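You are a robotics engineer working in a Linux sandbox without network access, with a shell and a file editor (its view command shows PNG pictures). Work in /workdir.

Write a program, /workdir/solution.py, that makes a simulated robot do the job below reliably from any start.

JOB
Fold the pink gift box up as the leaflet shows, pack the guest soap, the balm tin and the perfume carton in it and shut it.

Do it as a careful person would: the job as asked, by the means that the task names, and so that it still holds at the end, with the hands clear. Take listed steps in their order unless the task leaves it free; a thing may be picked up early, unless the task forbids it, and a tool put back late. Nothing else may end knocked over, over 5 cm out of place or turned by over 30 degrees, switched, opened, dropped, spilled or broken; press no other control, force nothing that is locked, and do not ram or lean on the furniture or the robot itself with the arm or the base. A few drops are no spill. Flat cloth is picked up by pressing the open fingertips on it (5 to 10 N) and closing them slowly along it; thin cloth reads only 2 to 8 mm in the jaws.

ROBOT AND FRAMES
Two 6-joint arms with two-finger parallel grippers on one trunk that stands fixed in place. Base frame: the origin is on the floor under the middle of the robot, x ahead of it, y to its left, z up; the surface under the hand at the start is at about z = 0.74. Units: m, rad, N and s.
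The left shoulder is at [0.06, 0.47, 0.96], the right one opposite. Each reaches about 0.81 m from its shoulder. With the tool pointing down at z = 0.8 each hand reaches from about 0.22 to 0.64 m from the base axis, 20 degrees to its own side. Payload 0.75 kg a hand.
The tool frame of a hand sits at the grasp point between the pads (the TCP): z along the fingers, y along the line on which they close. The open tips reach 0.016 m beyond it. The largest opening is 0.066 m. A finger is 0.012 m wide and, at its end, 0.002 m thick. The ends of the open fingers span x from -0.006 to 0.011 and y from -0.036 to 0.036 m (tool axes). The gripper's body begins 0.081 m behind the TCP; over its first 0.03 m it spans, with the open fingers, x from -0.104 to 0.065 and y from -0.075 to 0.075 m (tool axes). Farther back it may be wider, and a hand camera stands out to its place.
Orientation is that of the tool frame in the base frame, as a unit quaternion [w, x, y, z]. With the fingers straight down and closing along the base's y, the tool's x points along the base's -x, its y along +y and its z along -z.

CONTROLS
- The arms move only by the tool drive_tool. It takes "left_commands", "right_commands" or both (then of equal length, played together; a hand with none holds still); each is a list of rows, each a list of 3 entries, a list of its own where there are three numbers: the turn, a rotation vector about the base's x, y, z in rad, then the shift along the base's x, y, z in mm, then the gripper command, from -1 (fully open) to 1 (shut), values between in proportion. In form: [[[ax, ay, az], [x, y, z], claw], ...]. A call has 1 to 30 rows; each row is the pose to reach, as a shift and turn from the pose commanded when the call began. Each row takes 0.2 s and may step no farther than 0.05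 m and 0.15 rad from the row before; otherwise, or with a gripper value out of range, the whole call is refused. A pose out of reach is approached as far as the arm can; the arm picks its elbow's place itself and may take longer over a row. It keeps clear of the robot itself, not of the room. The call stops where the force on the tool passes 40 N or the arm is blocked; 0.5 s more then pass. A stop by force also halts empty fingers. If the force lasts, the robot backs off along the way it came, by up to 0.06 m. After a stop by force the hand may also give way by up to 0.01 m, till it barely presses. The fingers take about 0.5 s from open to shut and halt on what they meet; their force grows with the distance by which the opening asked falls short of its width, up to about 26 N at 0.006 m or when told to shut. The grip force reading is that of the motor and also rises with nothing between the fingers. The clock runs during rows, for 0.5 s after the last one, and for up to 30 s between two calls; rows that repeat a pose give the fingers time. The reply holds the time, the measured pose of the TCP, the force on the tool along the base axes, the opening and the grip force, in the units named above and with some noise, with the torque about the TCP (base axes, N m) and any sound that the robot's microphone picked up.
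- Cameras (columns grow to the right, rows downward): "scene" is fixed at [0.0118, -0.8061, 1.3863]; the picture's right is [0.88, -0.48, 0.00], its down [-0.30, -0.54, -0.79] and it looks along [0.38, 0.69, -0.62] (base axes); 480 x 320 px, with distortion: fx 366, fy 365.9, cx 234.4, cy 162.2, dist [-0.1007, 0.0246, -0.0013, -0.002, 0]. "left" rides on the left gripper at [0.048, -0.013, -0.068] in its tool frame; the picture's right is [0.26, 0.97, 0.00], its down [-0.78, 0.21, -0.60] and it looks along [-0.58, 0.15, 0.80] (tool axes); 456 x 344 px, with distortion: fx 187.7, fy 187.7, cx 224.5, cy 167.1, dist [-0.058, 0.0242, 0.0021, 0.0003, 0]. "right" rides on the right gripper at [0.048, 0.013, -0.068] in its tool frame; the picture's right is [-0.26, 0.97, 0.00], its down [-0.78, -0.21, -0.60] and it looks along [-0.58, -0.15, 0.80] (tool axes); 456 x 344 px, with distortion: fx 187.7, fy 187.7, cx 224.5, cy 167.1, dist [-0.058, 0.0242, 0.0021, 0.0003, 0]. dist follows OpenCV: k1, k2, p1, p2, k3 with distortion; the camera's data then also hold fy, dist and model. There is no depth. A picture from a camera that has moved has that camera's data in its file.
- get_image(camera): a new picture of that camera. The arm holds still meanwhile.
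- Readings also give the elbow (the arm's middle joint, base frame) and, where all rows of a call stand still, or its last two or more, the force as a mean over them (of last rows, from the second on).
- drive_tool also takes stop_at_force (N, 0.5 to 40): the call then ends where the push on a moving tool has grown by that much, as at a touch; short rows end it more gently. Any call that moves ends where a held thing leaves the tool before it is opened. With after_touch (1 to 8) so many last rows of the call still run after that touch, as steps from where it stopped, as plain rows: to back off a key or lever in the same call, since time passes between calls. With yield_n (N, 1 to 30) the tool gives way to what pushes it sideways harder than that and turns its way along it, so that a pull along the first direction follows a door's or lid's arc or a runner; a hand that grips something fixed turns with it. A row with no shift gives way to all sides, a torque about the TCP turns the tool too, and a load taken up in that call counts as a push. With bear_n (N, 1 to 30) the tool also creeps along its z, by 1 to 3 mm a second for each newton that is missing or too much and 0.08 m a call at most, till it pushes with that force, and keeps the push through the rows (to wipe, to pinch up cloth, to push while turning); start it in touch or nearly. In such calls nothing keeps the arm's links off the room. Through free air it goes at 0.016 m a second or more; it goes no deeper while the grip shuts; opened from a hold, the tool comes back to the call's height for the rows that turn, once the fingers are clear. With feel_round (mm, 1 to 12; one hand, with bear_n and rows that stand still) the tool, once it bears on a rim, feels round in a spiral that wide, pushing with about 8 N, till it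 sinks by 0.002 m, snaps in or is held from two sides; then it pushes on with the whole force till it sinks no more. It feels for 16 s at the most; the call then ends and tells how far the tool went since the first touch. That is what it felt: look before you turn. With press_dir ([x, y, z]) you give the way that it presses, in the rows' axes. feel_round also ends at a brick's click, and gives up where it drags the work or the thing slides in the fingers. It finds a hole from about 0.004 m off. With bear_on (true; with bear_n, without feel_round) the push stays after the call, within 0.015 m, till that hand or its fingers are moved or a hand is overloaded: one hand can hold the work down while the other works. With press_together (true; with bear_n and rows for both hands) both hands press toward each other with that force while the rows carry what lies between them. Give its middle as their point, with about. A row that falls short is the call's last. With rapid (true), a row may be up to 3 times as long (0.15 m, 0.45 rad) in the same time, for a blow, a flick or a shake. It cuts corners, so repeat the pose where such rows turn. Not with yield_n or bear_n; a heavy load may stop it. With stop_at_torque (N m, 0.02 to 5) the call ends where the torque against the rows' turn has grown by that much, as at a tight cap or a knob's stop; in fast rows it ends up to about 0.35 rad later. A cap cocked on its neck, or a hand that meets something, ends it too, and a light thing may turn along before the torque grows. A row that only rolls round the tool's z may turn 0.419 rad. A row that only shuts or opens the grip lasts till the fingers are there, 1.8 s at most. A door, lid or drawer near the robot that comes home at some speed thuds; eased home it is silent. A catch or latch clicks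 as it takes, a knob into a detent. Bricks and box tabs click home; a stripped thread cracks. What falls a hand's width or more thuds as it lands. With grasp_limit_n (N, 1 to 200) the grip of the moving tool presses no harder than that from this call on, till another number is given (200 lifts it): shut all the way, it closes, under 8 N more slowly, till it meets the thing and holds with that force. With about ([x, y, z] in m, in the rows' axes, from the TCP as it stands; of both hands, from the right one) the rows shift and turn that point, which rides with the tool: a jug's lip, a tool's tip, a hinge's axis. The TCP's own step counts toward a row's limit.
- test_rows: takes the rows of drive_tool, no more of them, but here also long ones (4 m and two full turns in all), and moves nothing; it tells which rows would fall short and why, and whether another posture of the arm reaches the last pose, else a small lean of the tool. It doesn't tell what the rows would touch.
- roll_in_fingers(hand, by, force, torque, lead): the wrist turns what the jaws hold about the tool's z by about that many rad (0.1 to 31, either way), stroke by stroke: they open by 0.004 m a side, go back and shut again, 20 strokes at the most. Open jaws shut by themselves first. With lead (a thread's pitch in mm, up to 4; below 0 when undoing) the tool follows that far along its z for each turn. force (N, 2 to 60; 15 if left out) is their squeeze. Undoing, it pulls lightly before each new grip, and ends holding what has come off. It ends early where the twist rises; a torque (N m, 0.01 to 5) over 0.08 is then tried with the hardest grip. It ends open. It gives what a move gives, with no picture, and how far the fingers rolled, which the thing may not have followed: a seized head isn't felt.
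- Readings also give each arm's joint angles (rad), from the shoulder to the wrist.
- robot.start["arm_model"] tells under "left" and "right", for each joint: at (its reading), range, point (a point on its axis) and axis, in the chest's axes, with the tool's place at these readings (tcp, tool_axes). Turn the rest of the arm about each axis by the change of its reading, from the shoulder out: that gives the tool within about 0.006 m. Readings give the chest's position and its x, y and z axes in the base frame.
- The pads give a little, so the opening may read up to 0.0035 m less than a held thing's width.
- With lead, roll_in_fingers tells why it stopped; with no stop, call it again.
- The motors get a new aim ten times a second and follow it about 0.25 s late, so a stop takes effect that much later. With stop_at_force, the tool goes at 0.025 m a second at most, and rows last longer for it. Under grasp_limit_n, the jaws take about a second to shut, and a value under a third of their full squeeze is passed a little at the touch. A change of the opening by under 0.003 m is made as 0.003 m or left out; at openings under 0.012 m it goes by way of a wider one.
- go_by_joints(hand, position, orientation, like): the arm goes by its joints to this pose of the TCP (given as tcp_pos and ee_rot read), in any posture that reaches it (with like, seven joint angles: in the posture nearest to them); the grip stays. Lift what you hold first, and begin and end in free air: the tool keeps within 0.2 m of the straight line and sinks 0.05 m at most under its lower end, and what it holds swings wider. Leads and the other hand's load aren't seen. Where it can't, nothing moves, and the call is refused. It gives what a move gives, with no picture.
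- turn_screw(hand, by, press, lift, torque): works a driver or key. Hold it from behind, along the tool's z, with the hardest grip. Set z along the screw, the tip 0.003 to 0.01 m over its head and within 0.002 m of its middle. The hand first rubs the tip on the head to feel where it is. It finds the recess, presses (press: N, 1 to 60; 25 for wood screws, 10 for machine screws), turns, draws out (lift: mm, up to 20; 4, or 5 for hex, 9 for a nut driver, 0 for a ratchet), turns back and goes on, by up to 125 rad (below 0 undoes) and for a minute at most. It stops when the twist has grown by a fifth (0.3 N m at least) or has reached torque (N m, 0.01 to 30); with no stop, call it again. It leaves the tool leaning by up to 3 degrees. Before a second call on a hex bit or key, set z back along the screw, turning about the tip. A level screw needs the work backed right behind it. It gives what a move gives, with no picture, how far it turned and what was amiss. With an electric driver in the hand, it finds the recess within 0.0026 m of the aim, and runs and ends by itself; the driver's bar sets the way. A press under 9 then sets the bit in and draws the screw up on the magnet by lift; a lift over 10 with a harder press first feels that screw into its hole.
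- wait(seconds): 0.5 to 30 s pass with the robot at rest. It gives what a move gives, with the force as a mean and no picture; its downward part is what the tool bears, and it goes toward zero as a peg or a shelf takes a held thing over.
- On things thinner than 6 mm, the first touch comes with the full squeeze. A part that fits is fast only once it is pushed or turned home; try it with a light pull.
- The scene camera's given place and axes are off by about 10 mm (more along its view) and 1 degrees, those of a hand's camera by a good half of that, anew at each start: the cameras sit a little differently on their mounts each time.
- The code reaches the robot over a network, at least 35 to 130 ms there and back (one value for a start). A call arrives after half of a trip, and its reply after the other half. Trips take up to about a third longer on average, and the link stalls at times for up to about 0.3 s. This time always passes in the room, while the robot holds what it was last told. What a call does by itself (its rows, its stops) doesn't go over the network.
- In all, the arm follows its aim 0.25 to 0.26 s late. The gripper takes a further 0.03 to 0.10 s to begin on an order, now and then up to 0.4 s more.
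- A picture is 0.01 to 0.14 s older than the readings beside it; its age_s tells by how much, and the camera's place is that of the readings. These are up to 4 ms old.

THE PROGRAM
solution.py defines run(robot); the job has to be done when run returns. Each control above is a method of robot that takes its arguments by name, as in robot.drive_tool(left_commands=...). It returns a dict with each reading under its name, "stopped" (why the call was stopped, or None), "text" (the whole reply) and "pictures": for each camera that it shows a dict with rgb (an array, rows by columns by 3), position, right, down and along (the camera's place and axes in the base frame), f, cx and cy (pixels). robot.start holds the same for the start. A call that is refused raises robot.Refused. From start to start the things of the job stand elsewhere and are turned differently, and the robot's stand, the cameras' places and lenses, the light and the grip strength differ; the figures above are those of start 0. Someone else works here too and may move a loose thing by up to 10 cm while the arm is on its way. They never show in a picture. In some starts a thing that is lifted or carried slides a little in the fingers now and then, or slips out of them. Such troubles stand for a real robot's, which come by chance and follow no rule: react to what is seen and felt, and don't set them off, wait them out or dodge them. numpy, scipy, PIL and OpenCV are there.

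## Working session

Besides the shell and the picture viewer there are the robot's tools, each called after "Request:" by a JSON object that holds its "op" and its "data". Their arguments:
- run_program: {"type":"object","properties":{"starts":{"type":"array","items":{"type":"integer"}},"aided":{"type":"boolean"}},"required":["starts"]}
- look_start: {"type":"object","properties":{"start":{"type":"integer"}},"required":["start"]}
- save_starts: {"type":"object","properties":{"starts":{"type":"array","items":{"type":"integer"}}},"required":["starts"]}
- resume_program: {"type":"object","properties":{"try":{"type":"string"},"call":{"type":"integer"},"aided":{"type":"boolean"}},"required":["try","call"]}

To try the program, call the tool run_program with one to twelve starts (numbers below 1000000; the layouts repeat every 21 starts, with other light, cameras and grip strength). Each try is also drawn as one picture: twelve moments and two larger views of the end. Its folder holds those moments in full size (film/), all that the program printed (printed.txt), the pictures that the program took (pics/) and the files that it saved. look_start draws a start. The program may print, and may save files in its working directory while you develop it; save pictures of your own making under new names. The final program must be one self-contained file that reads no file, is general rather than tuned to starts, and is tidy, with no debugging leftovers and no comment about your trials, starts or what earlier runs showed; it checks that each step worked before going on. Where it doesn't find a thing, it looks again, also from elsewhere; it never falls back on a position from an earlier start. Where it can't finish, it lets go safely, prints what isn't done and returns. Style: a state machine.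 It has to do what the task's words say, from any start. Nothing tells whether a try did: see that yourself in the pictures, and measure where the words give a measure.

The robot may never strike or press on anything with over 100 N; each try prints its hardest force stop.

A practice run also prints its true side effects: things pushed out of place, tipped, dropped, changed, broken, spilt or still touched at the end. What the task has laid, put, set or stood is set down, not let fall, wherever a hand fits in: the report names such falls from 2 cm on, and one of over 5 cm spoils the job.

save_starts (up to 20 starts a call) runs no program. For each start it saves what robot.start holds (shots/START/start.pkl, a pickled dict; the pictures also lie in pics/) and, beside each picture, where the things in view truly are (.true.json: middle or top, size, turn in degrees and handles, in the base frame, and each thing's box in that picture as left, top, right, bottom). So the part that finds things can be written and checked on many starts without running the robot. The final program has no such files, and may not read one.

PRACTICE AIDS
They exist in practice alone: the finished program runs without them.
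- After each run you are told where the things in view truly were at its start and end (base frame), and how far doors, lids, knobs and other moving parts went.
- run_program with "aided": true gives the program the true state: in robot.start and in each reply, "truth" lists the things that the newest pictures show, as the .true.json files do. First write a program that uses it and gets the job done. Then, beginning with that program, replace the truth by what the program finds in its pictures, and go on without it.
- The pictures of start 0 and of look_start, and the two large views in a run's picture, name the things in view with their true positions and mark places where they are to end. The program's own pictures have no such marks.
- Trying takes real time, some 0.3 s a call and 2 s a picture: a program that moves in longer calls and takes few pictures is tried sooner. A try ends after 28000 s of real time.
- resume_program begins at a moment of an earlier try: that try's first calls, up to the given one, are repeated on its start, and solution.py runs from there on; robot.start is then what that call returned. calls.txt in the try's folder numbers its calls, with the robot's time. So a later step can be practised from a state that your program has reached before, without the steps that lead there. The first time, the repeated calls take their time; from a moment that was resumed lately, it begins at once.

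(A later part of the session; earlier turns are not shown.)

```bash
cd /workdir && sed -n 1,330p src/50_job.py
```

```text
# ---------------------------------------------------------------- the job

# Viewpoints (distance, tilt, spin, lean, ahead) from which the arms are calibrated.
HIGH_VIEWS = ((520, 50, 0, 10, 0), (520, 5, -80, 0, 20), (380, 20, -45, 0, 0),
              (330, 15, 0, 10, 0), (400, 35, 50, 10, 0))
LOW_VIEWS = ((290, 38, 0, 0, 0), (250, 55, 0, 5, 0), (230, 30, 45, 5, 0), (220, 8, 80, 0, 0),
             (220, 5, 0, 0, 0), (270, -15, -70, 0, 15), (220, 10, -90, 0, 0), (240, 30, -60, 0, 0))
ENDS = 1, -1
SIDES, WINGS = [("side", end) for end in ENDS], [("wing", end) for end in ENDS]
FRONT_EARS, BACK_EARS = [("front ear", end) for end in ENDS], [("back ear", end) for end in ENDS]
FRONT = ["front", "top", "inner"]
HARD_GRIP, LIGHT_GRIP = 200, 6


class Job:
    """The state machine: each state is a method that does one step and names the next state."""

    def __init__(self, robot):
        self.rig = Rig(robot)
        self.right, self.left = self.arms = self.rig.arms
        self.room, self.box, self.stages = Room(), None, []
        self.gifts, self.packed, self.sightings = {}, set(), []
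        self.unsure, self.lean = [], 0
        self.state, self.troubled, self.tries = "survey", None, Counter()

    def run(self):
        try:
            while self.state != "done":
                self.state = self.step()
        except GiveUp as reason:
            print(f"Not done: {reason}")
        self.let_go()

    def step(self):
        try:
            return getattr(self, self.state)()
        except Trouble as trouble:
            print(f"Trouble at '{self.state}': {trouble}")
            if self.state != "recover":
                self.troubled = self.state
            return "recover"

    def recover(self):
        """Take the hands away, look at the box afresh and try the step again."""
        self.attempt("getting out of trouble", 12)
        self.let_go()
        if self.troubled != "survey":
            self.look(*self.unsure)
        return self.troubled

    def attempt(self, what, limit):
        self.tries[what] += 1
        if self.tries[what] > limit:
            raise GiveUp(f"{limit} tries failed at: {what}")
        return self.tries[what] - 1

    # ---- moving

    def other(self, arm):
        return self.left if arm is self.right else self.right

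    def hand_at(self, end):
        return self.right if facing(self.right, self.box.place[2]) == end else self.left

    def go(self, arm, *way, **options):
        """Move a hand through poses in the world; the other one, if it is idle, makes way."""
        other = self.other(arm)
        balls = np.array([hand_balls(pose) for pose in way])[:, :, None] - hand_balls(other.goal())
        gap = (norm(balls, axis=-1) - HAND_BALLS[:, 3] - HAND_BALLS[:, 3:]).min()
        if gap < 40 and other.goal().p[2] > 130:
            self.rest(other)
        self.rig.move({arm: way}, **options)

    def work(self, arm, *way, **options):
        """Move a hand through poses in the box frame."""
        self.go(arm, *[pose.at(self.box.place) for pose in way], **options)

    def work_both(self, right, left, step):
        self.rig.move({arm: [pose.at(self.box.place) for pose in way]
                       for arm, way in zip(self.arms, (right, left))}, step)

    def resting(self, arm):
        return viewpoint(arm, V(380, -330 * arm.side, 0), 420, 10, lean=10)

    def rising(self, arm, height=100):
        pose = arm.goal()
        return [pose, pose.raised(max(height - pose.p[2], 0))]

    def rest(self, *arms):
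        self.rig.move({arm: self.rising(arm) + [self.resting(arm)] for arm in arms})

    def let_go(self):
        """Release what is pinched, back the fingers out the way they point and rest the arms."""
        for arm in sorted(self.arms, key=lambda arm: norm(arm.row.force)):
            pose = arm.pose().opened(min(arm.width + 12, FULL_OPEN) * (arm.width > 1))
            ways = [pose._replace(p=pose.p - 70 * pose.R[:, 2]).raised(10), pose.raised(70)]
            if pose.p[2] < 130:
                with suppress(Trouble):
                    away = max(ways, key=lambda way: min(self.room.margin(arm, way), 10))
                    self.rig.move({arm: [pose, pose, pose, away]}, 12)
        for arm in self.arms:
            try:
                self.rest(arm)
            except Trouble:
                with suppress(Trouble):
                    self.rig.jump(arm, self.resting(arm))

    def hover(self, arm, pose):
        """Go to a pose over the box and see from there that the box hasn't moved."""
        self.work(arm, pose, pose, grasp_limit_n=HARD_GRIP)
        if misfit([self.rig.picture(arm)], self.box) > 0.05:
            raise Trouble("the box isn't where it was")

    def pin(self, arm, pose, force):
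        self.hover(arm, pose.raised(70))
        self.work(arm, pose, pose.pushing(z=-force), step=12)

    # ---- looking

    def look(self, *unsure, at=(0, 20, 10)):
        """Measure the box from both hands; if the fit is poor, again from farther off."""
        for search, distance, tilt in ((False, 300, 38), (True, 420, 40), (True, 480, 30)):
            target = placed(V(at), self.box.place)[0]
            self.rig.move({arm: self.rising(arm) + [self.outlook(arm, target, distance, tilt)]
                           for arm in self.arms})
            if self.measure([panel.name for panel in PANELS[1:]] if search else unsure, search):
                return
        raise Trouble("the box doesn't look as it should")

    def outlook(self, arm, target, distance, tilt):
        poses = [viewpoint(arm, target, distance, tilt, lean=lean) for lean in (8, 0, 20, -10, 30)]
        return max(poses, key=lambda pose: min(self.room.margin(arm, pose), 30))

    def measure(self, unsure, search=False):
        views = [self.rig.picture(arm) for arm in self.arms]
        box = measure_box(views, self.box, unsure, search)
        good = misfit(views, box) < 0.04
        if good:
            self.box = box
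        return good

    def tour(self, arm, viewpoints, margin):
        """Pictures of the blank from those viewpoints at which the hand has room."""
        views = []
        for numbers in viewpoints:
            pose = viewpoint(arm, placed(V((0, 25, 0)), self.box.place)[0], *numbers)
            if self.room.margin(arm, pose) > margin:
                self.go(arm, pose, pose)
                views.append(self.rig.picture(arm))
        self.rest(arm)
        return views

    def calibrate(self, views):
        turn, origin = Rz(self.box.place[2]), self.box.place * V(1, 1, 0)
        group = [(view, (view.eye - origin) @ turn, turn.T @ view.axes)
                 for view in views if locate_camera(view, self.box)]
        if any(sum(view.arm is arm for view, _, _ in group) < 2 for arm in self.arms):
            raise Trouble("the flat box isn't seen well enough")
        self.box, miss = calibrate(self.arms, self.sightings + [group], self.box)
        if miss > 2.5:
            raise Trouble("the pictures of the flat box disagree")
        self.sightings.append(group)

    def find_gifts(self, gifts, views=()):
        """Find the gifts in the views at hand, and in new ones from more and more places."""
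        views, missing = list(views), list(gifts)
        for y, x in ((None, None), (330, 380), (170, 380), (450, 450), (250, 520)):
            if y:
                self.rig.move({arm: self.rising(arm, 160) + [self.outlook(arm, V(x, -y * arm.side, 0), 420, 10)]
                               for arm in self.arms})
                views = [self.rig.picture(arm) for arm in self.arms]
            found = {gift: find_gift(views, gift, self.room) for gift in missing}
            self.gifts.update({gift: place for gift, place in found.items() if place is not None})
            missing = [gift for gift in missing if found[gift] is None]
            if not missing:
                return
        raise Trouble(f"the {missing[0].name} is nowhere to be seen")

    # ---- getting ready

    def survey(self):
        """Find the blank, calibrate the arms on it and map the table."""
        self.attempt("finding the things", 3)
        for arm in sorted(self.arms, key=lambda arm: arm.side * arm.pose().p[1]):
            self.rig.jump(arm, self.resting(arm))
        sides = [self.rig.picture(arm) for arm in self.arms]
        scene = self.rig.picture()
        self.rig.move({arm: [viewpoint(arm, V(390, -60, 0), 480, 40, lean=10)] for arm in self.arms})
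        views = [self.rig.picture(arm) for arm in self.arms]
        self.box, self.sightings = find_blank(views + [scene]), []
        self.rest(self.left)
        for arm in self.arms:
            views += self.tour(arm, HIGH_VIEWS, 15)
            fit_mount(arm, [view for view in views if view.arm is arm])
        self.calibrate(views)
        views += sides
        for view in views:
            view.eye, view.axes = view.arm.eye(view.joints)
        if locate_camera(scene, self.box):
            views.append(scene)
        self.room = Room(find_table(views))
        self.room.leaflet = find_leaflet(views, self.box, self.room)
        self.find_gifts(GIFTS, views)
        self.stages = plan_stages(self.room, self.arms, self.box)
        return "clear"

    def gift_hand(self, gift):
        return self.right if gift is CARTON else self.left

    def clear(self):
        """Put aside any gift that lies where the box or the hands will be."""
        boxes = [self.box] + [b.box.moved(a.box.place) for a, b in zip(self.stages, self.stages[1:])]
        keep_out = cKDTree(np.vstack([swept(self.room, *pair) for pair in zip(boxes, self.stages)]))
        for gift in sorted(GIFTS, key=lambda gift: -self.gifts[gift][0]):
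            place, arm = self.gifts[gift], self.gift_hand(gift)
            handy = self.room.margin(arm, gift_grip(arm).at(turned_alike(gift, place))).max() > 20
            if gift_room(keep_out, gift, place) < 20 or not handy:
                if self.attempt("putting aside the " + gift.name, 99) > 3:
                    continue
                grip, place = self.pick(arm, gift)
                others = [self.gifts[other] for other in GIFTS if other is not gift]
                self.put(arm, gift, grip, place, choose_spot(self.room, keep_out, arm, grip, gift, place, others))
                self.rest(arm)
                return "clear"
        return "drag" if len(self.stages) == 4 else "turn"

    def spot_gift(self, arm, gift):
        """Measure a gift under the hand; tell if it is there."""
        place = find_gift([self.rig.picture(arm)], gift, self.room)
        if place is not None:
            self.gifts[gift] = place
        return place is not None

    def pick(self, arm, gift):
        for _ in range(4):
            _, grip, place = choose_grip(self.room, arm, gift, self.gifts[gift])
            self.go(arm, *[grip.at(place).raised(70).opened(FULL_OPEN)] * 2)
            if not self.spot_gift(arm, gift):
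                self.find_gifts([gift])
                continue
            shift = wrap(self.gifts[gift] - place, V(1e4, 1e4, 180)) * V(1, 1, gift is not TIN)
            if norm(shift) < 15:
                break
        else:
            raise Trouble(f"the {gift.name} isn't where it was seen")
        place = place + shift
        self.go(arm, grip.at(place).raised(25).opened(FULL_OPEN), grip.at(place).opened(gift.width + 18), step=15)
        self.go(arm, *[grip.at(place)] * 3, grasp_limit_n=LIGHT_GRIP)
        if abs(arm.width - gift.width) > 5:
            raise Trouble(f"the {gift.name} isn't in the fingers")
        return grip, place

    def put(self, arm, gift, grip, start, goal, floor=0):
        """Carry a gift no higher than is needed and set it down."""
        things = np.vstack([self.box.edges()[0]] + [placed(gift_corners(other), self.gifts[other])
                                                    for other in GIFTS if other is not gift])
        aside = cKDTree(np.linspace(start[:2], goal[:2], 40)).query(things[:, :2])[0]
        height = 10 + np.max(things[:, 2] - np.interp(aside, (55, 60, 130, 131), (0, 50, 50, 500)), initial=0)
        self.go(arm, grip.at(start).raised(height), grip.at(goal).raised(height), carrying=True, step=20)
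        down = grip.at(goal).raised(floor)
        self.go(arm, down.raised(6), down, down, carrying=True, step=12)
        down = down.opened(arm.width + (7 if floor else 16))
        self.go(arm, down, down, down)
        self.go(arm, down.raised(50), *[down.raised(70).opened(FULL_OPEN)] * 3, grasp_limit_n=HARD_GRIP)
        self.gifts[gift] = goal
        if not floor and not self.spot_gift(arm, gift):
            self.find_gifts([gift])

    def in_place(self):
        """Whether the box lies well enough for the next stage."""
        stage = self.stages[0]
        planned, actual = (min(self.room.margin(arm, pose.at(place)) for arm, pose in stage.poses)
                           for place in (stage.box.place, self.box.place))
        off = wrap(self.box.place - stage.box.place, V(1e4, 1e4, 360))
        return actual > min(planned - 6, 18) and norm(off[:2]) < 20 and abs(off[2]) < 6

    def drag(self):
        """Slide the flat blank into place under the fingertips of both hands."""
        self.look()
        if self.in_place():
            return "sharpen"
        self.attempt("sliding the flat box into place", 7)
        start = self.box.place
        places = [p for p in route(self.room, self.box, self.stages[0].box.place) if abs(p[2] - start[2]) < 56]
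        turn = places[-1][2] - start[2]
        places = V(start, *places, places[-1] + np.clip(turn, -4, 4) * UP)
        ways = {}
        for arm in self.arms:
            spot = V(0, 40, 4) + Rz(-start[2] - turn / 2) @ V(0, -78 * arm.side, 0)
            tips = placed(V(spot), places)[:, 0]
            poses = [touch(arm, tip, 75 * arm.side, 28) for tip in tips]
            pulls = 4.5 * unit(np.diff(tips, axis=0)) - 7 * UP
            self.go(arm, poses[0].raised(40))
            ways[arm] = [poses[0], poses[0].pushing(z=-7), poses[0].pushing(*pulls[0]),
                         *[pose.pushing(*pull) for pose, pull in zip(poses[1:], pulls)],
                         poses[-1].pushing(z=-7), poses[-1], poses[-1].raised(50)]
        self.rig.move(ways, step=12, abreast=True)
        self.box = self.box.moved(places[-2])
        return "drag"

    def sharpen(self):
        """Calibrate again from close by, in postures like those of the work."""
        self.attempt("calibrating the arms", 3)
        self.rest(self.left)
        self.calibrate([view for arm in self.arms for view in self.tour(arm, LOW_VIEWS, 20)])
        self.stages.pop(0)
        self.look()
        return "sides"

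    def turn(self):
        """Carry the box by a side wall to the place of the next stage."""
        goal = self.stages[0].box.place
        if self.in_place():
            self.lean = self.stages.pop(0).lean
            return ("flap", "wings", "hook")[len(self.stages)]
        self.attempt("turning the box", 9)
        arm = self.left if wrap(goal[2]) + wrap(self.box.place[2]) < 30 else self.right
        grip = side_grip(arm, -1, self.box["side", -1])
        places = route(self.room, self.box, goal)
        self.rest(self.other(arm))
        self.hover(arm, grip.opened(30).raised(50))
        self.work(arm, grip.opened(30), grip, grip, grip, step=20)
        self.check_pinch(arm, "side wall")
        self.go(arm, *[grip.raised(3).at(place) for place in [self.box.place] + places], step=15)
        self.box = self.box.moved(places[-1])
        self.work(arm, grip, *[grip.opened(30)] * 3, grip.opened(30).raised(50))
        self.look(("side", -1))
        return "turn"

    # ---- folding
```

```bash
cd /workdir && sed -n 330,610p src/50_job.py; cat dev/wrap.py; cat dev/x1.py; cat d.sh mk.sh
```

```text
    # ---- folding

    def prise(self, arm, leaf):
        """Give a flat panel a first bend, enough to get a fingertip under its edge."""
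        self.hover(arm, leaf.lever(arm, 0, 6, leaf.depth + 10).raised(67))
        for inset, lift in leaf.levers:
            self.lever(arm, leaf, inset, lift)
        self.box[leaf.name] = 8
        self.look(leaf.name, at=leaf.sight())

    def lever(self, arm, leaf, inset, lift):
        """One fingertip stands inside the hinge while the other lifts the edge by friction."""
        width = leaf.depth + inset - 1
        level = np.degrees(2.2 / width)

        def pressing(tilt, opening=0):
            pose = leaf.lever(arm, inset, tilt, max(width, opening))
            return pose.opened(opening).pushing(z=-PRISE)

        while self.room.margin(arm, pressing(-lift).at(self.box.place)) < 8 and lift > 18:
            lift -= 2
        down = leaf.lever(arm, inset, level, width + 7)
        self.work(arm, *[down.raised(20)] * 2, down, down.pushing(z=-4), step=8)
        self.work(arm, *[pressing(level, width - 3).pushing(z=-4)] * 3, pressing(level, width - 3), grasp_limit_n=SQUEEZE)
        self.work(arm, pressing(level))
        self.work(arm, *map(pressing, np.linspace(level, -lift, 8)))
        held = arm.width > leaf.depth - 12
        free = pressing(-4, width + 7)
        self.work(arm, pressing(-4), free, free, free, free.pushing(), free.pushing().raised(20))
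        if not held:
            raise Trouble(f"the edge of the {leaf.name} slipped off the finger")

    def swing(self, arm, leaf, angle, radius=0.7, extra=0, last_tilt=25):
        """Slip a fingertip under a prised panel and fold it over by an angle; it springs back."""
        self.work(arm, leaf.wedge(arm, leaf.depth + 14, 60), leaf.wedge(arm, leaf.depth + 12, 15),
                  grasp_limit_n=HARD_GRIP)
        self.work(arm, leaf.wedge(arm, leaf.depth + 10, 1), leaf.wedge(arm, leaf.depth + 4, 0, 0, -2),
                  leaf.wedge(arm, leaf.depth - 10, 0, 3, -1), step=5)
        way = [leaf.under(arm, a, radius * leaf.depth, 1.5 + a / 60 + np.interp(a, (130, 145), (0, extra)),
                          np.interp(a, (50, 110), (42, last_tilt))) for a in np.linspace(20, angle, 14)]
        self.work(arm, *way, step=8)
        self.work(arm, *[pose.pushing() for pose in way[:1:-1]], leaf.wedge(arm, leaf.depth + 10, 70), step=15)

    def fold(self, arm, leaf, angle, extra=0):
        """Crease a panel by swinging it over."""
        self.attempt(f"folding the {leaf.name}", 5)
        self.unsure = [leaf.name]
        if self.box[leaf.name] < 10:
            self.prise(arm, leaf)
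        self.pin(self.other(arm), leaf.pin(self.other(arm)), 18)
        self.swing(arm, leaf, angle, extra=extra)
        self.box[leaf.name] = sprung_back(angle)
        self.look(leaf.name, at=leaf.sight())

    def sides(self):
        for end in ENDS:
            if self.box["side", end] < 58:
                self.fold(self.hand_at(end), side_leaf(end), 141)
                return "sides"
        return "ears"

    def ears(self):
        for end, (name, way, angle) in product(ENDS, (("front ear", -1, 158), ("back ear", 1, 168))):
            if self.box[name, end] < 62:
                self.attempt("folding the ears", 9)
                self.fold_ear(self.hand_at(end), (name, end), way, angle)
                self.look(("side", end))
                return "ears"
        return "clear"

    def check_pinch(self, arm, what):
        if not 1 < arm.width < 5:
            raise Trouble(f"the {what} isn't in the fingers")

    def fold_ear(self, arm, ear, way, angle):
        """Pinch an ear and turn it in by an angle; it springs back."""
        name, end = ear
        grip = ear_grip(arm, end, way, self.box[ear], self.box["side", end])
        self.unsure = [ear, ("side", end)]
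        self.hover(arm, grip.opened(30).raised(60))
        self.work(arm, grip.opened(30), grip, grip, grip, step=20)
        self.check_pinch(arm, name)
        self.work(arm, *[ear_grip(arm, end, way, a) for a in np.linspace(self.box[ear], angle, 10)], step=12)
        self.check_pinch(arm, name)
        self.box[ear] = sprung_back(angle - 8)
        self.work(arm, *[ear_grip(arm, end, way, a) for a in np.linspace(angle, 104, 4)])
        free = ear_grip(arm, end, way, 104).opened(36)
        self.work(arm, free, free, free, free.raised(60))

    def hook(self):
        """Crease the top of the front wall beforehand, so that it will hook over the ears."""
        right, left = self.arms
        if self.box["top"] + self.box["inner"] > 62:
            return "roll"
        self.attempt("creasing the top of the front wall", 5)
        self.unsure = ["top", "front"]
        if self.box["top"] + self.box["inner"] < 12:
            self.prise(right, TOP_LEAF)
        self.pin(left, TOP_LEAF.pin(left), 20)
        self.swing(right, TOP_LEAF, 50, last_tilt=42)
        self.swing(right, TOP_LEAF._replace(width=0), 155, 0.52, 3, 42)
        self.box["top"] = 74
        self.look("top", "front", at=TOP_LEAF.sight())
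        return "hook"

    def land(self, end):
        self.work(self.left, brace(self.left, end, FULL_OPEN, 75))
        self.work(self.left, brace(self.left, end, FULL_OPEN), brace(self.left, end, FULL_OPEN, 4, BRACE), step=12)

    def draw(self, end):
        self.work(self.left, *[brace(self.left, end, width, 4, BRACE) for width in np.r_[np.linspace(66, 39, 8), 39]])

    def leave(self, end):
        self.work(self.left, *[brace(self.left, end, width, height)
                               for width, height in ((39, 4), (44, 7), (52, 8), (60, 8), (60, 75))], step=20)

    def roll(self):
        """Stand the front wall up and hook its top over one ear, then over the other."""
        right, left = self.arms
        self.attempt("rolling the front wall over the ears", 4)
        self.unsure = FRONT + SIDES
        if self.box["front"] < 8:
            self.pin(left, touch(left, (25, 36, 4), -90, 44), 18)
            self.work(right, nip(right, 0, 30, 70), nip(right, 0, 30), step=20)
            self.work(right, *[nip(right, 0)] * 4, *[nip(right, a, force=3) for a in (10, 20, 30, 38)], step=10)
            self.work(right, nip(right, 14), *[nip(right, 14, 30)] * 3, nip(right, 14, 30, 60), step=20)
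            self.box["front"] = 12
            self.look("front", at=(0, -30, 10))
        self.land(1)
        self.work(right, before_front(right, -150, 45), before_front(right, -135, 10))
        self.work(right, before_front(right, -115, 2), before_front(right, -100, 2),
                  before_front(right, -88, 3).pushing(y=2), front_push(right, 22, 3),
                  front_push(right, 40, 4), front_push(right, 55, 4.5), step=8)
        self.draw(1)
        self.work(right, front_push(right, 60, 4.5), front_push(right, 75, 5), front_push(right, 88, 6.5), step=8)
        self.work(right, *[front_roll(right, -22, 30, 10, 20).pushing(y=5.5)] * 2, step=5)
        self.work(right, *[front_roll(right, -22, 30, 0, 20).pushing(y=4, z=-12)] * 2, step=5)
        self.leave(1)
        self.land(-1)
        self.work(right, *[front_roll(right, -22, 30, 8, 20).pushing(y=5.5)] * 2, step=5)
        self.draw(-1)
        self.work(right, front_roll(right, -12, 30).pushing(y=4, z=-3),
                  front_roll(right, 5, 28).pushing(y=1, z=-10), step=5)
        self.leave(-1)
        self.rest(left)
        for dip, height in ((22, 24), (40, 21), (60, 20), (75, 18)):
            self.work(right, *[front_roll(right, dip, height).pushing(z=-12)] * 2, step=4)
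        return "lock"

    def lock(self):
        """Pinch the inner wall against the front wall until its tabs snap into their slots."""
        right = self.right
        pinch = touch(right, (0, -50, 13), 90, 0)
        self.work(right, *[pinch] * 5, step=20)
        for _ in range(4):
            if right.width < 11.5:
                break
            low = pinch.raised(-7)
            self.work(right, *[pinch.opened(26)] * 3, *[low.opened(26).pushing(z=-8)] * 2)
            self.work(right, *[low] * 4)
        self.work(right, *[pinch.raised(-1).pushing(z=-6)] * 2)
        self.work(right, *[pinch.opened(30)] * 3, pinch.opened(30).raised(77), step=20)
        for names, angle in ((SIDES, 88), (FRONT_EARS, 90), (["front"], 89), (["top"], 81), (["inner"], 98)):
            for name in names:
                self.box[name] = angle
        self.look("front", "top", "inner", *SIDES)
        if min(self.box[name] for name in SIDES + ["front"]) < 82:
            raise GiveUp("front")
        return "clear"

    def wings(self):
        for end in ENDS:
            if self.box["wing", end] < 80:
                self.fold(self.hand_at(end), wing_leaf(end, self.lean), 178, 2)
                return "wings"
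        return "clear"

    def flap(self):
        if self.box["flap"] < 48:
            self.fold(self.left, FLAP_LEAF, 125)
            return "flap"
        return "back"

    def back(self):
        """Tip the box to get a finger under the lid, and fold the back wall up."""
        right, left = self.arms
        if self.box["back"] > 20:
            return "pack"
        self.attempt("folding the back wall", 3)
        grip = front_grip(right)
        self.work(right, grip.opened(34).raised(50), grip.opened(34), step=20)
        self.work(right, *[grip] * 4, front_grip(right, 8), front_grip(right, 16), step=5, grasp_limit_n=HARD_GRIP)
        self.work(left, behind_lid(left, 270, 120), behind_lid(left, 250, 50), behind_lid(left, 230, 12), behind_lid(left, 170, 14), step=20)
        self.work(right, front_grip(right, 8), grip, grip.pushing(z=-10), step=5)
        way = [lid_push(left, back, 8, out, 55, 0, 1.5)
               for back, out in ((15, 75), (30, 60), (45, 45), (60, 45), (75, 45), (90, 45))]
        self.work(left, *way, step=12)
        self.work(left, *[pose.pushing() for pose in way[:0:-1]], behind_lid(left, 230, 60), behind_lid(left, 240, 130), step=20)
        self.work(right, grip, *[grip.opened(34)] * 3, grip.opened(34).raised(50))
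        self.box["back"] = 38
        self.look("back", "lid", at=(0, 50, 40))
        return "back"

    # ---- packing and shutting

    def pack(self):
        for gift in GIFTS:
            if gift not in self.packed:
                self.attempt("packing the " + gift.name, 5)
                arm = self.gift_hand(gift)
                self.rest(*self.arms)
                grip, place = self.pick(arm, gift)
                berth = placed(V(BERTH[gift]), self.box.place)[0] + self.box.place[2] * UP
                self.put(arm, gift, grip, place, berth, CARD)
                self.rig.picture(arm)
                self.go(arm, *self.rising(arm, 160))
                self.packed.add(gift)
                self.look(at=(0, 30, 40))
                return "pack"
        return "shut"

    def shut(self):
        """Raise the lid, press its flap in behind the front wall and press the lid home."""
        right, left = self.arms
        self.attempt("shutting the lid", 1)
        self.work(right, rim_hold(right, z=75), grasp_limit_n=HARD_GRIP)
        self.work(right, rim_hold(right), rim_hold(right).pushing(z=-16), step=10)
        self.work(left, behind_lid(left, 240, 150), behind_lid(left, 230, 60), lid_push(left, 20, 0, 56, 55), grasp_limit_n=HARD_GRIP)
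        self.work(left, *[lid_push(left, back, lid, 56, *hand) for back, lid, *hand in (
            (45, 3, 55, 30, 1), (60, 5, 55, 46, 1.4), (75, 6, 58, 56, 1.4), (90, 8, 60, 62, 1.6),
            (90, 25, 60, 62, 2), (90, 50, 46, 62, 2))], step=8)
        self.work(left, lid_push(left, 90, 51, 56, 46, 62))
        self.work(right, rim_hold(right), rim_hold(right, -43, 52), rim_hold(right, -80, 53),
                  before_flap(right, -95, 80), step=10)
        self.work(right, viewpoint(right, V(0, -20, 40), 230, 55, lean=5))
        self.box["back"], self.box["lid"] = 90, 51
        for lid in (64, None):
            self.measure(["back", "lid"])
            pose = left.pose()
            tip = pose.p + pose.R @ V(2.5, -pose.width / 2 - 1, TIP) - self.box.place * V(1, 1, 0)
            x, y, z = tip @ Rz(self.box.place[2])
            out = np.hypot(y - WALL_Y, z - 42.5)
            if lid:
                self.work(left, *[straddle(left, lid, x, out)] * 2, step=5)
                self.box["back"], self.box["lid"] = 90, lid
        lid = self.box["lid"] + self.box["back"] - 90

        def hold(angle, y=0, z=0):
            return straddle(left, angle, x, out).pushing(y=-y, z=-z)

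        flap = self.box["flap"]
        self.work(right, before_flap(right, -95, 80))
        self.work(right, flap_push(right, lid, flap, off=10), flap_push(right, lid, flap), step=5)
        self.work_both([flap_push(right, lid, a, 4) for a in (78, 92, 106)],
                       [hold(64, y) for y in (0, 0, 1, 2, 3)], 4)
        self.work_both([flap_push(right, a, 106, 4) for a in np.linspace(lid, 77, 9)],
                       [hold(64 + (79 - lid) * t, 3, t) for t in np.linspace(0, 1, 9)], 100)
        self.work_both([before_flap(right, -48, 47).pushing(y=3), before_flap(right, -56, 50), before_flap(right, -70, 58)],
                       [hold(84, 3, 5), hold(84, 3, 5), hold(86, 1, 5), hold(88, 0, 5)], 4)
        self.work(right, before_flap(right, -110, 80))
        self.work(left, hold(90, 0, 6), step=5)
        self.work(left, hold(90), hold(82), step=2)
        self.box["back"], self.box["lid"], self.box["flap"] = 88, 92, 88
        self.look("back", "lid", at=(0, 0, 30))
        return "done"


PRISE, SQUEEZE, BRACE = 22, 9, 22


def run(robot):
    Job(robot).run()


# ======== development only ========
import pickle, glob, time, copy, traceback
np.set_printoptions(precision=1,suppress=True,linewidth=200)
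import builtins
OUT=[]
def print(*a):
    t=' '.join(map(str,a)); OUT.append(t); open('detail.txt','a').write(t+'\n')
LOG=[]; TRUTH={}; SNAP={}; LAST={}
def tplace(t): return V(t['centre'][0]*1000,t['centre'][1]*1000,t['yaw'])
def tname(n): return 'pink gift box '+({'front':'front wall','top':'wall top','inner':'inner wall','back':'back wall','flap':'lid flap'}.get(n,n) if isinstance(n,str) else ('right ' if n[1]>0 else 'left ')+n[0].replace('wing','lid wing'))
def short(n): return n if isinstance(n,str) else ''.join(w[0] for w in n[0].split())+'+-'[n[1]<0]
def note(r):
    LAST.update({k:v for k,v in r.items() if k!='pictures'})
    for t in r.get('truth') or []: TRUTH[t['name']]=t
    if r.get('heard'): print('   heard',r['heard'])
    if r.get('stopped'): print('   STOP',r['stopped'][:110],[f'{f.name}:{f.lineno}' for f in traceback.extract_stack()[-8:-4]])
_call=Rig.call
def call(self,tool,**k):
    r=_call(self,tool,**k); note(r); LOG.append(dict(tool=tool,k=k,r=r,truth=dict(TRUTH))); return r
Rig.call=call
def key(r): return (round(r['clock'],1),tuple(r['left_tcp_pos']))
_step=Job.step
def step(self):
    robot=self.rig.robot; self.rig.robot=None; s=self.sightings
    if self.state not in ('survey','clear','drag','sharpen','plan'): self.sightings=[]
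    SNAP[key(LAST)]=pickle.dumps(freeze(self)); self.rig.robot=robot; self.sightings=s
    print(f'[{len(LOG)}] {LAST["clock"]:.1f} {self.state}')
    if self.state==globals().get('STOP'): return 'done'
    return _step(self)
Job.step=step
def tbox(T=TRUTH): return Box(np.r_[tplace(T['pink gift box']),[T.get(tname(p.name),{}).get('now',0) for p in PANELS[1:]]])
SEEN={}
def state():
    if 'pink gift box' not in TRUTH: return ''
    b=tbox(); t=TRUTH['pink gift box']; o=''
    for n,v in [('@',tuple(int(round(x)) for x in b.place)),('tilt',t.get('tilt'))]+[(short(p.name),round(b[p.name])) for p in PANELS[1:]]:
        if SEEN.get(n,0)!=v and (n in('@','tilt') or abs(SEEN.get(n,0)-v)>1): o+=f' {n}={v}'.replace(', ',','); SEEN[n]=v
    return o
_mb=measure_box
def measure_box(views,box,unsure,search=False):
    b=_mb(views,box,unsure,search); m=misfit(views,b)
    LOG[-1]['look']=dict(cams=[(v.eye,v.axes) for v in views],prior=box.values.copy(),unsure=list(unsure),search=search,out=b.values.copy())
    if 'pink gift box' in TRUTH:
        t=tbox(); e=wrap(b.values-t.values)
        print(f'  LOOK err{e[:3]} mis {m:.3f}',' '.join(f'{short(p.name)} {b[p.name]:.0f}/{t[p.name]:.0f}' for p in PANELS[1:] if (p.name in unsure and not search) or abs(b[p.name]-t[p.name])>4),'|'+state())
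    else: print(f'  LOOK {b.place} mis {m:.3f}',' '.join(f'{short(n)} {b[n]:.0f}' for n in unsure))
    return b
_mis=misfit
def misfit(views,box):
    m=_mis(views,box)
    if traceback.extract_stack()[-2].name=='hover': print(f'.{len(LOG)-1} hovermis {m:.3f}')
    return m
_cal=calibrate
def calibrate(arms,s,blank):
    b,m=_cal(arms,s,blank); print('  CAL',[len(g) for g in s],round(m,2),b.place-(tbox().place if TRUTH else 0),*[np.degrees(a.offset) for a in arms]); return b,m
_fg=find_gift
def find_gift(v,g,room):
    p=_fg(v,g,room)
    if v: print('  GIFT',g.name,p,'' if p is None or g.name not in TRUTH else wrap(p-tplace(TRUTH[g.name]),V(1e4,1e4,180)))
    return p
_move=Rig.move
def move(self,ways,*a,**k):
    try: _move(self,ways,*a,**k)
    finally:
        f=[x for x in traceback.extract_stack()[:-1] if x.name not in('go','work','work_both')][-1]; o=f'    .{len(LOG)-1} {f.name}:{f.lineno}'
        pl=JOB.box.place if JOB.box else ZERO; B=Rz(pl[2])
        for arm in ways:
            P,G=arm.pose(),arm.goal(); o+=f' {arm.name[0]}{(P.p+TIP*P.R[:,2]-pl*V(1,1,0))@B} e{(P.p+TIP*P.R[:,2]-G.p-TIP*G.R[:,2])@B} w{arm.width:.1f}'
        print(' '.join(o.split()).replace('[ ','['),'|'+state())
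Rig.move=move
def freeze(o):
    import io
    class P(pickle.Pickler):
        def persistent_id(s,x): return x.__name__ if isinstance(x,type) and globals().get(x.__name__) is x else ('G',x.name) if isinstance(x,Gift) else None
    f=io.BytesIO(); P(f).dump(o); return f.getvalue()
def thaw(b):
    import io
    class U(pickle.Unpickler):
        def persistent_load(s,n): return globals()[n] if isinstance(n,str) else [g for g in GIFTS if g.name==n[1]][0]
    return U(io.BytesIO(b)).load()
def run(robot):
    note(robot.start); LOG.append(dict(tool='start',r=robot.start,truth=dict(TRUTH))); t0=time.process_time()
    if robot.start['clock']>0:
        S=pickle.load(open(f'/workdir/runs/{FROM}/snap.pkl','rb')); k=min(S,key=lambda k:abs(k[0]-robot.start['clock'])); print('resume',k,robot.start['clock'])
        job=thaw(pickle.loads(S[k])); job.rig.robot=robot; LAST.setdefault('left_tcp_pos',k[1])
        if 'AT' in globals(): job.state=AT
        n=max(int(l.split()[0]) for l in open(f'/workdir/runs/{FROM}/calls.txt') if float(l.split()[1])<=robot.start['clock']+0.01); LOG.extend([dict(tool='old')]*n)
        if 'fix' in globals(): fix(job)
    else: job=Job(robot)
    globals()['JOB']=job
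    try:
        job.run()
        if 'after' in globals(): after(job)
    except Exception as e:
        print('EXC',repr(e),[f'{f.name}:{f.lineno}' for f in traceback.extract_tb(e.__traceback__)][-6:])
    finally:
        print('calls',len(LOG),'pics',sum(l['tool']=='get_image' for l in LOG),'cpu',round(time.process_time()-t0),'clock',LAST['clock'])
        builtins.print('\n'.join([o for o in OUT if o[0]!='.'][-2:]))
        job.rig.robot=None; SNAP[(1e9,0)]=pickle.dumps(freeze(job)) if globals().get('KEEP') else None
        pickle.dump(LOG,open('log.pkl','wb')); pickle.dump(SNAP,open('snap.pkl','wb'))
STOP='pack'
#!/bin/bash
# d.sh RUN START [from to]: overview, or details between two calls
f=$(ls /workdir/runs/$(printf %03d $1)_start$2/detail.txt)
if [ -z "$3" ]; then grep -v '^\.' $f; else awk -v a=$3 -v b=$4 '{ if (match($0,/^[.[][0-9]+/)) n=substr($0,2,RLENGTH-1)+0; if (n>=a && n<=b) print }' $f; fi
#!/bin/bash
# usage: mk.sh files... -> solution.py
cat "$@" > /workdir/solution.py; python3 -m py_compile /workdir/solution.py
```

```bash
cd /workdir && echo "FROM='053_start13'" > dev/x1.py && ./mk.sh src/*.py dev/wrap.py dev/x1.py && ./d.sh 53 13 | tail -12
```

```text
Trouble at 'flap': the edge of the flap slipped off the finger
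[414] 945.6 recover
  LOOK err[-8.9  0.1  0.4] mis 0.000 top 76/81 flap 2/0 s- 93/88 w+ 96/91 |
[420] 959.2 flap
  LOOK err[-8.1  1.1 -0.3] mis 0.000 top 76/81 flap 13/13 s+ 92/88 s- 93/88 w+ 96/91 |
  LOOK err[-8.1  0.2 -0.3] mis 0.000 top 75/81 flap 61/61 s- 93/88 w+ 96/91 w- 95/91 |
[445] 1019.8 flap
[445] 1019.8 back
  LOOK err[-8.2 -0.2 -0.1] mis 0.000 top 75/84 back 33/32 lid 7/8 s- 93/89 w+ 95/91 w- 95/91 |
[455] 1043.7 back
[455] 1043.7 pack
calls 457 pics 123 cpu 12 clock 1050.7
```

Request:
{"op": "resume_program", "data": {"try": "053_start13", "call": 454, "aided": true}}

```text
start 13: the program ran to its end; ended at 1206 s after 80 calls; force stops 0; side effects: none; picture: runs/054_start13/film.png
truly, at the start (base frame, m): pink gift box middle [0.314, -0.008, 0.741], turned -85.0 degrees; guest soap middle [0.447, 0.28, 0.749], turned -50.0 degrees; pink gift box inside top [0.316, -0.008, 0.743], turned -85.0 degrees; balm tin middle [0.615, 0.125, 0.749], turned 126.0 degrees; perfume carton middle [0.336, -0.278, 0.75], turned -123.0 degrees; pink gift box right side middle [0.323, -0.114, 0.741], turned to 0.0 degrees (shut 90.0, open 0.0); pink gift box right back ear middle [0.399, -0.108, 0.741], turned to 0.0 degrees (shut 90.0, open 0.0); pink gift box right front ear middle [0.245, -0.121, 0.741], turned to -0.0 degrees (shut 90.0, open 0.0); pink gift box left side middle [0.305, 0.099, 0.741], turned to 0.0 degrees (shut 90.0, open 0.0); pink gift box right lid wing middle [0.473, -0.091, 0.741], turned to 0.0 degrees (shut 90.0, open 0.0); pink gift box back wall middle [0.391, -0.001, 0.741], turned to -0.0 degrees (shut 90.0, open 0.0); pink gift box left back ear middle [0.381, 0.105, 0.741], turned to 0.0 degrees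 (shut 90.0, open 0.0); pink gift box front wall middle [0.237, -0.014, 0.741], turned to -0.0 degrees (shut 90.0, open 0.0); pink gift box wall top middle [0.213, -0.016, 0.741], turned to -0.0 degrees (shut 90.0, open 0.0); pink gift box left front ear middle [0.226, 0.092, 0.741], turned to -0.0 degrees (shut 90.0, open 0.0); pink gift box inner wall middle [0.19, -0.018, 0.741], turned to -0.0 degrees (shut 90.0, open 0.0)
truly, at the end (base frame, m): pink gift box inside top [0.423, -0.001, 0.743], turned 1.0 degrees; pink gift box wall top middle [0.424, -0.056, 0.782], turned to 94.3 degrees (shut 90.0, open 0.0); pink gift box front wall middle [0.424, -0.06, 0.762], turned to 89.3 degrees (shut 90.0, open 0.0); pink gift box inner wall middle [0.424, -0.052, 0.762], turned to 84.7 degrees (shut 90.0, open 0.0); pink gift box back wall middle [0.422, 0.055, 0.762], turned to 87.2 degrees (shut 90.0, open 0.0)
truly, parts that move: pink gift box right side turns from 90 (shut) to 0 (open) degrees: 0 at the start, 0 to 136.9 on the way, 89.8 at the end; pink gift box right back ear turns from 90 (shut) to 0 (open) degrees: 0 at the start, -3.5 to 157.4 on the way, 89.3 at the end; pink gift box right front ear turns from 90 (shut) to 0 (open) degrees: -0 at the start, -3.5 to 147.2 on the way, 89.5 at the end; pink gift box left side turns from 90 (shut) to 0 (open) degrees: 0 at the start, 0 to 137.3 on the way, 89.8 at the end; pink gift box right lid wing turns from 90 (shut) to 0 (open) degrees: 0 at the start, 0 to 172 on the way, 90.9 at the end; pink gift box back wall turns from 90 (shut) to 0 (open) degrees: -0 at the start, -0.8 to 90.6 on the way, 87.2 at the end; pink gift box left back ear turns from 90 (shut) to 0 (open) degrees: 0 at the start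, -4.3 to 153.7 on the way, 89.3 at the end; pink gift box front wall turns from 90 (shut) to 0 (open) degrees: -0 at the start, -0.1 to 90.4 on the way, 89.3 at the end
  LOOK err[-8.7  0.1 -0.2] mis 0.001 top 75/94 inner 98/85 back 87/87 lid 91/96 flap 88/83 be+ 85/89 be- 85/89 w- 96/91 |
calls 535 pics 22 cpu 2 clock 1205.6
```

View /workdir/runs/054_start13/film.png

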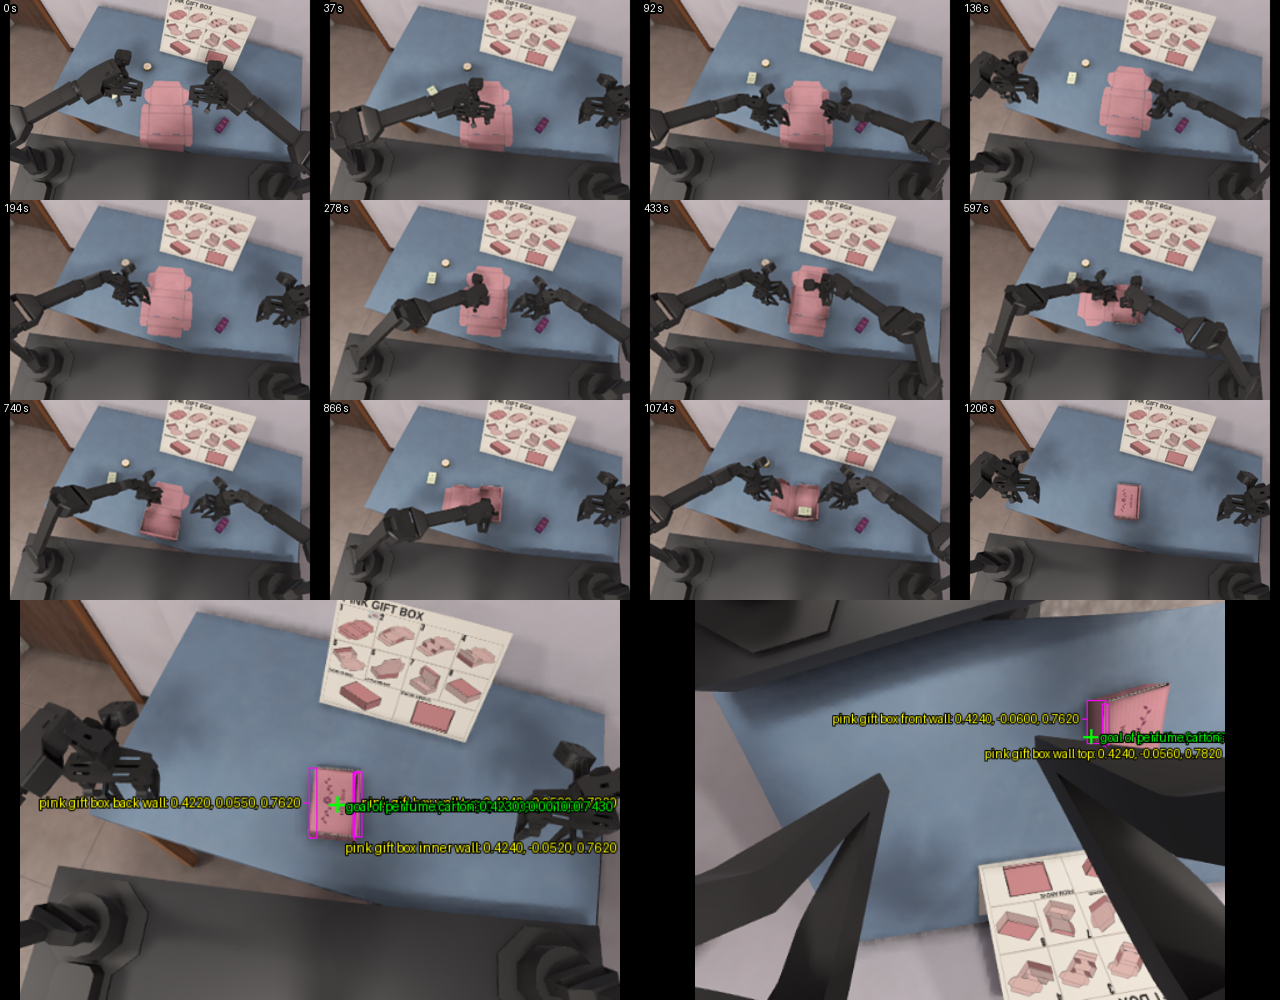

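```bash
cd /workdir && ./d.sh 54 13 454 540 | cut -c1-190
```

```text
[455] 1043.9 pack
.455 rest:1289 r[-147.7 -339.5 309.6] e[0.1 0.4 6.1] w65.9 l[-137.3 343.3 308.4] e[1.1 0.5 4.5] w65.6 | @=(425,2,1) front=89 top=84 inner=95 back=32 lid=8 flap=61 s-=89 fe-=90 be-=82 w+=91 w
.456 pick:1436 l[115.9 297.6 76.9] e[2.7 1.2 1.2] w65.6 | s+=89 fe+=90 be+=82
  GIFT guest soap [522.3 300.4  90.5] [-4.7 -2.6 -0.5]
.458 pick:1446 l[114.5 298.7 4.1] e[1.1 1.8 -1.6] w59.8 |
.459 pick:1447 l[114.4 298.9 4. ] e[1.1 2. -1.7] w41.6 |
.460 put:1458 l[-51.3 1.6 133.8] e[-4.3 1.8 -3.8] w41.6 |
.461 put:1460 l[-48.1 0.1 7.1] e[-1.1 0.3 -1.6] w41.6 | @=(423,2,1)
.462 put:1462 l[-48. 0.5 6. ] e[-1. 0.7 -2.8] w48.6 | @=(419,2,1)
.463 put:1463 l[-46.9 -0.3 74.7] e[0.1 -0.1 -4.1] w65.6 |
.465 pack:1744 l[-46.6 -1.5 140.8] e[0.4 -1.3 -3.3] w65.6 |
.466 look:1323 r[-74.4 -64.1 203.8] e[-0.2 -1.7 0.8] w65.9 l[-70.2 125.2 205.9] e[2. -0.9 3.1] w65.6 |
  LOOK err[-8.2  0.1  0.1] mis 0.000 top 75/84 s- 93/89 w- 95/91 |
[469] 1073.8 pack
.469 rest:1289 r[-144.4 -339.6 308.1] e[-1.6 0.3 4.5] w65.9 l[-131.7 342. 307.2] e[-0.4 -0.9 3.4] w65.6 |
.470 pick:1436 r[-85.6 -278.7 75.9] e[0.7 0.2 0.1] w65.9 |
  GIFT perfume carton [ 327.1 -278.6   57.2] [-8.9 -0.6  0.2]
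.472 pick:1446 r[-85.7 -279.6 5.2] e[0.7 1.2 -0.5] w51.8 |
.473 pick:1447 r[-85.4 -281.1 4.3] e[0.9 -0.3 -1.5] w33.6 |
.474 put:1458 r[47.7 3.8 60.8] e[-1.3 -2.4 -2.4] w33.6 |
.475 put:1460 r[48.6 4. 8.3] e[-0.4 -2.2 -0.5] w33.6 | @=(419,3,1)
.476 put:1462 r[46.9 4.1 4.9] e[-2.1 -2.1 -3.9] w40.3 | @=(422,2,2)
.477 put:1463 r[51.6 5. 77.4] e[2.6 -1.2 -1.3] w65.6 |
.479 pack:1744 r[51.8 4.8 142.5] e[2.8 -1.4 -1.6] w65.6 |
.480 look:1323 r[-73.3 -60.9 203.6] e[1.2 1.3 0.6] w65.6 l[-73.2 127.4 201. ] e[-1.3 1.1 -1.8] w65.6 |
  LOOK err[-8.6  0.2 -0.5] mis 0.000 top 75/84 s- 93/89 w- 95/91 |
[483] 1101.4 pack
.483 rest:1289 r[-150.8 -338.6 310.1] e[-2.9 0.2 6.5] w65.6 l[-133.3 344. 308.3] e[-1.8 0.2 4.4] w65.6 |
.484 pick:1436 l[215.4 234.5 73.6] e[-0.1 1.3 -2.1] w65.6 |
  GIFT balm tin [619.6 241.6  18.5] [-4.4 -4.4 78.5]
.486 pick:1446 l[213. 233.5 2.3] e[-2.2 1. -3.4] w61.4 |
.487 pick:1447 l[208.6 221.2 2.4] e[-6.5 -11.3 -3.4] w0.0 |
Trouble at 'pack': the balm tin isn't in the fingers
[488] 1116.2 recover
.488 let_go:1299 l[191.3 229. 75.9] e[-1.8 -1.3 -4.1] w0.0 |
.489 rest:1289 r[-150.7 -339. 310. ] e[-2.8 -0.2 6.4] w65.6 |
.490 rest:1289 l[-131. 343.1 309. ] e[0.4 -0.7 5.1] w65.9 |
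.491 look:1323 r[-75.7 -73.5 172.4] e[-0.5 -1.9 -0.6] w65.6 l[-68.2 115.8 171. ] e[3. -1. -1.8] w65.9 |
  LOOK err[-8.7 -0.3 -0.4] mis 0.000 top 75/84 flap 63/61 s- 93/89 w- 96/91 |
[494] 1128.2 pack
.494 rest:1289 r[-150. -340.3 306.5] e[-1.8 -2.1 3. ] w65.6 l[-131. 346.4 306.5] e[-0.2 2. 2.6] w65.9 |
.495 pick:1436 l[214.9 232.7 76.5] e[-0.7 0.1 0.7] w65.9 |
  GIFT balm tin [627.8 154.1   2. ] [-5.2 -4.9 58. ]
.497 pick:1436 l[218.6 144.4 72.3] e[-3.2 -0.3 -4.4] w65.9 |
  GIFT balm tin [628.1 154.6  25.2] [-4.9 -4.4 81.2]
.499 pick:1446 l[221.5 143.2 6.4] e[-0.6 -1.8 -0.3] w63.0 |
.500 pick:1447 l[222.7 142.5 5.6] e[0.7 -2.6 -1. ] w43.2 |
.501 put:1458 l[6.1 -1.1 102.7] e[0.3 -1.8 -3.2] w43.2 |
.502 put:1460 l[11.1 1.4 11.4] e[5.3 0.7 1.7] w43.2 |
.503 put:1462 l[11.2 1.3 10.3] e[5.4 0.6 0.6] w50.2 |
.504 put:1463 l[6. 2.4 74.9] e[0.2 1.7 -4.7] w65.9 |
.506 pack:1744 l[6. 1.6 140.9] e[0.2 1. -4.8] w65.9 |
.507 look:1323 r[-74.8 -62.3 199.9] e[0.5 -0.7 -3.1] w65.6 l[-70.1 126.8 204.6] e[0.9 -0.1 1.8] w65.9 |
  LOOK err[-8.7 -0.3 -0.5] mis 0.000 top 75/84 s- 93/89 w- 96/91 |
[510] 1158.1 pack
[510] 1158.1 shut
.510 shut:1754 r[-0.5 -41.4 75.9] e[-0.5 -1.3 -1.5] w29.4 |
.511 shut:1755 r[0.4 -40.5 49.5] e[0.4 -0.5 -0.8] w29.4 | top=90 inner=89 back=30
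.512 shut:1756 l[2.3 149.3 31.3] e[-0.2 0.2 -0.2] w0.0 | top=92 inner=87
.513 shut:1757 l[3.8 37.3 58.7] e[1.3 -0.1 1.3] w62.4 | top=94 inner=85 back=91 lid=49 be+=90 be-=90
.514 shut:1760 l[4.7 37.1 58.5] e[2.2 0.3 1.9] w62.1 |
.515 shut:1761 r[0.5 -97.4 76.5] e[-2. -2.4 -3.5] w0.0 |
.516 shut:1763 r[-53.8 -106.4 123.2] e[-0.1 0.9 0.9] w65.6 |
  LOOK err[-8.4 -0.3 -0.5] mis 0.003 top 75/94 inner 98/85 back 90/91 lid 50/49 be+ 84/90 be- 84/90 w- 96/91 |
.519 shut:1772 l[5. 32.5 52.2] e[0.7 -0.4 1.3] w61.8 | @=(422,1,2) lid=62
  LOOK err[-8.  -0.6 -0.5] mis 0.000 top 75/94 inner 98/85 back 90/91 lid 63/62 be+ 85/90 be- 85/90 w- 96/91 |
.522 shut:1780 r[1.6 -98.7 78.4] e[-0.9 -3.7 -1.6] w0.0 |
.523 shut:1781 r[3.7 -52.7 81.6] e[1.2 -0.5 0.2] w0.0 |
.524 shut:1782 r[1.9 -40.4 69.5] e[-0.6 0.9 -2.5] w0.0 l[4.2 32. 52.8] e[-0.4 -1.3 2.1] w62.4 | @=(422,0,1) flap=111
.525 shut:1784 r[-1.7 -42.1 45.7] e[-4.2 3.4 -0.9] w0.0 l[4.9 27.7 45.2] e[0.3 -2.8 5.7] w62.7 | @=(423,-1,1) lid=75 flap=119
.526 shut:1786 r[1.6 -69.5 56.8] e[-0.9 0.5 -1.2] w0.0 l[1.8 30.3 29.8] e[-2.8 0.3 -4.2] w62.1 | @=(422,-2,1) back=87 lid=96 flap=84
.527 shut:1788 r[3.9 -110.8 78.9] e[1.4 -0.8 -1.1] w0.0 | @=(422,-1,1)
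.528 shut:1789 l[1.4 29.8 29.5] e[-3.3 -0.1 -3. ] w62.1 |
.529 shut:1790 l[4.5 32.3 35.2] e[-0.1 1.9 -3.1] w61.8 | @=(423,-3,1)
.530 look:1323 r[-75.9 -91.7 195.6] e[-0.7 -0.1 2.6] w65.9 l[-70.5 93. 194.6] e[0.6 -3.8 1.8] w65.9 |
  LOOK err[-8.7  0.1 -0.2] mis 0.001 top 75/94 inner 98/85 back 87/87 lid 91/96 flap 88/83 be+ 85/89 be- 85/89 w- 96/91 |
.533 rest:1289 r[-144.1 -336.1 308.3] e[0.3 -0.5 4.8] w65.9 |
.534 rest:1289 l[-138. 347.1 307.5] e[-1.3 -0.1 3.6] w65.9 |
calls 535 pics 22 cpu 2 clock 1205.6
```

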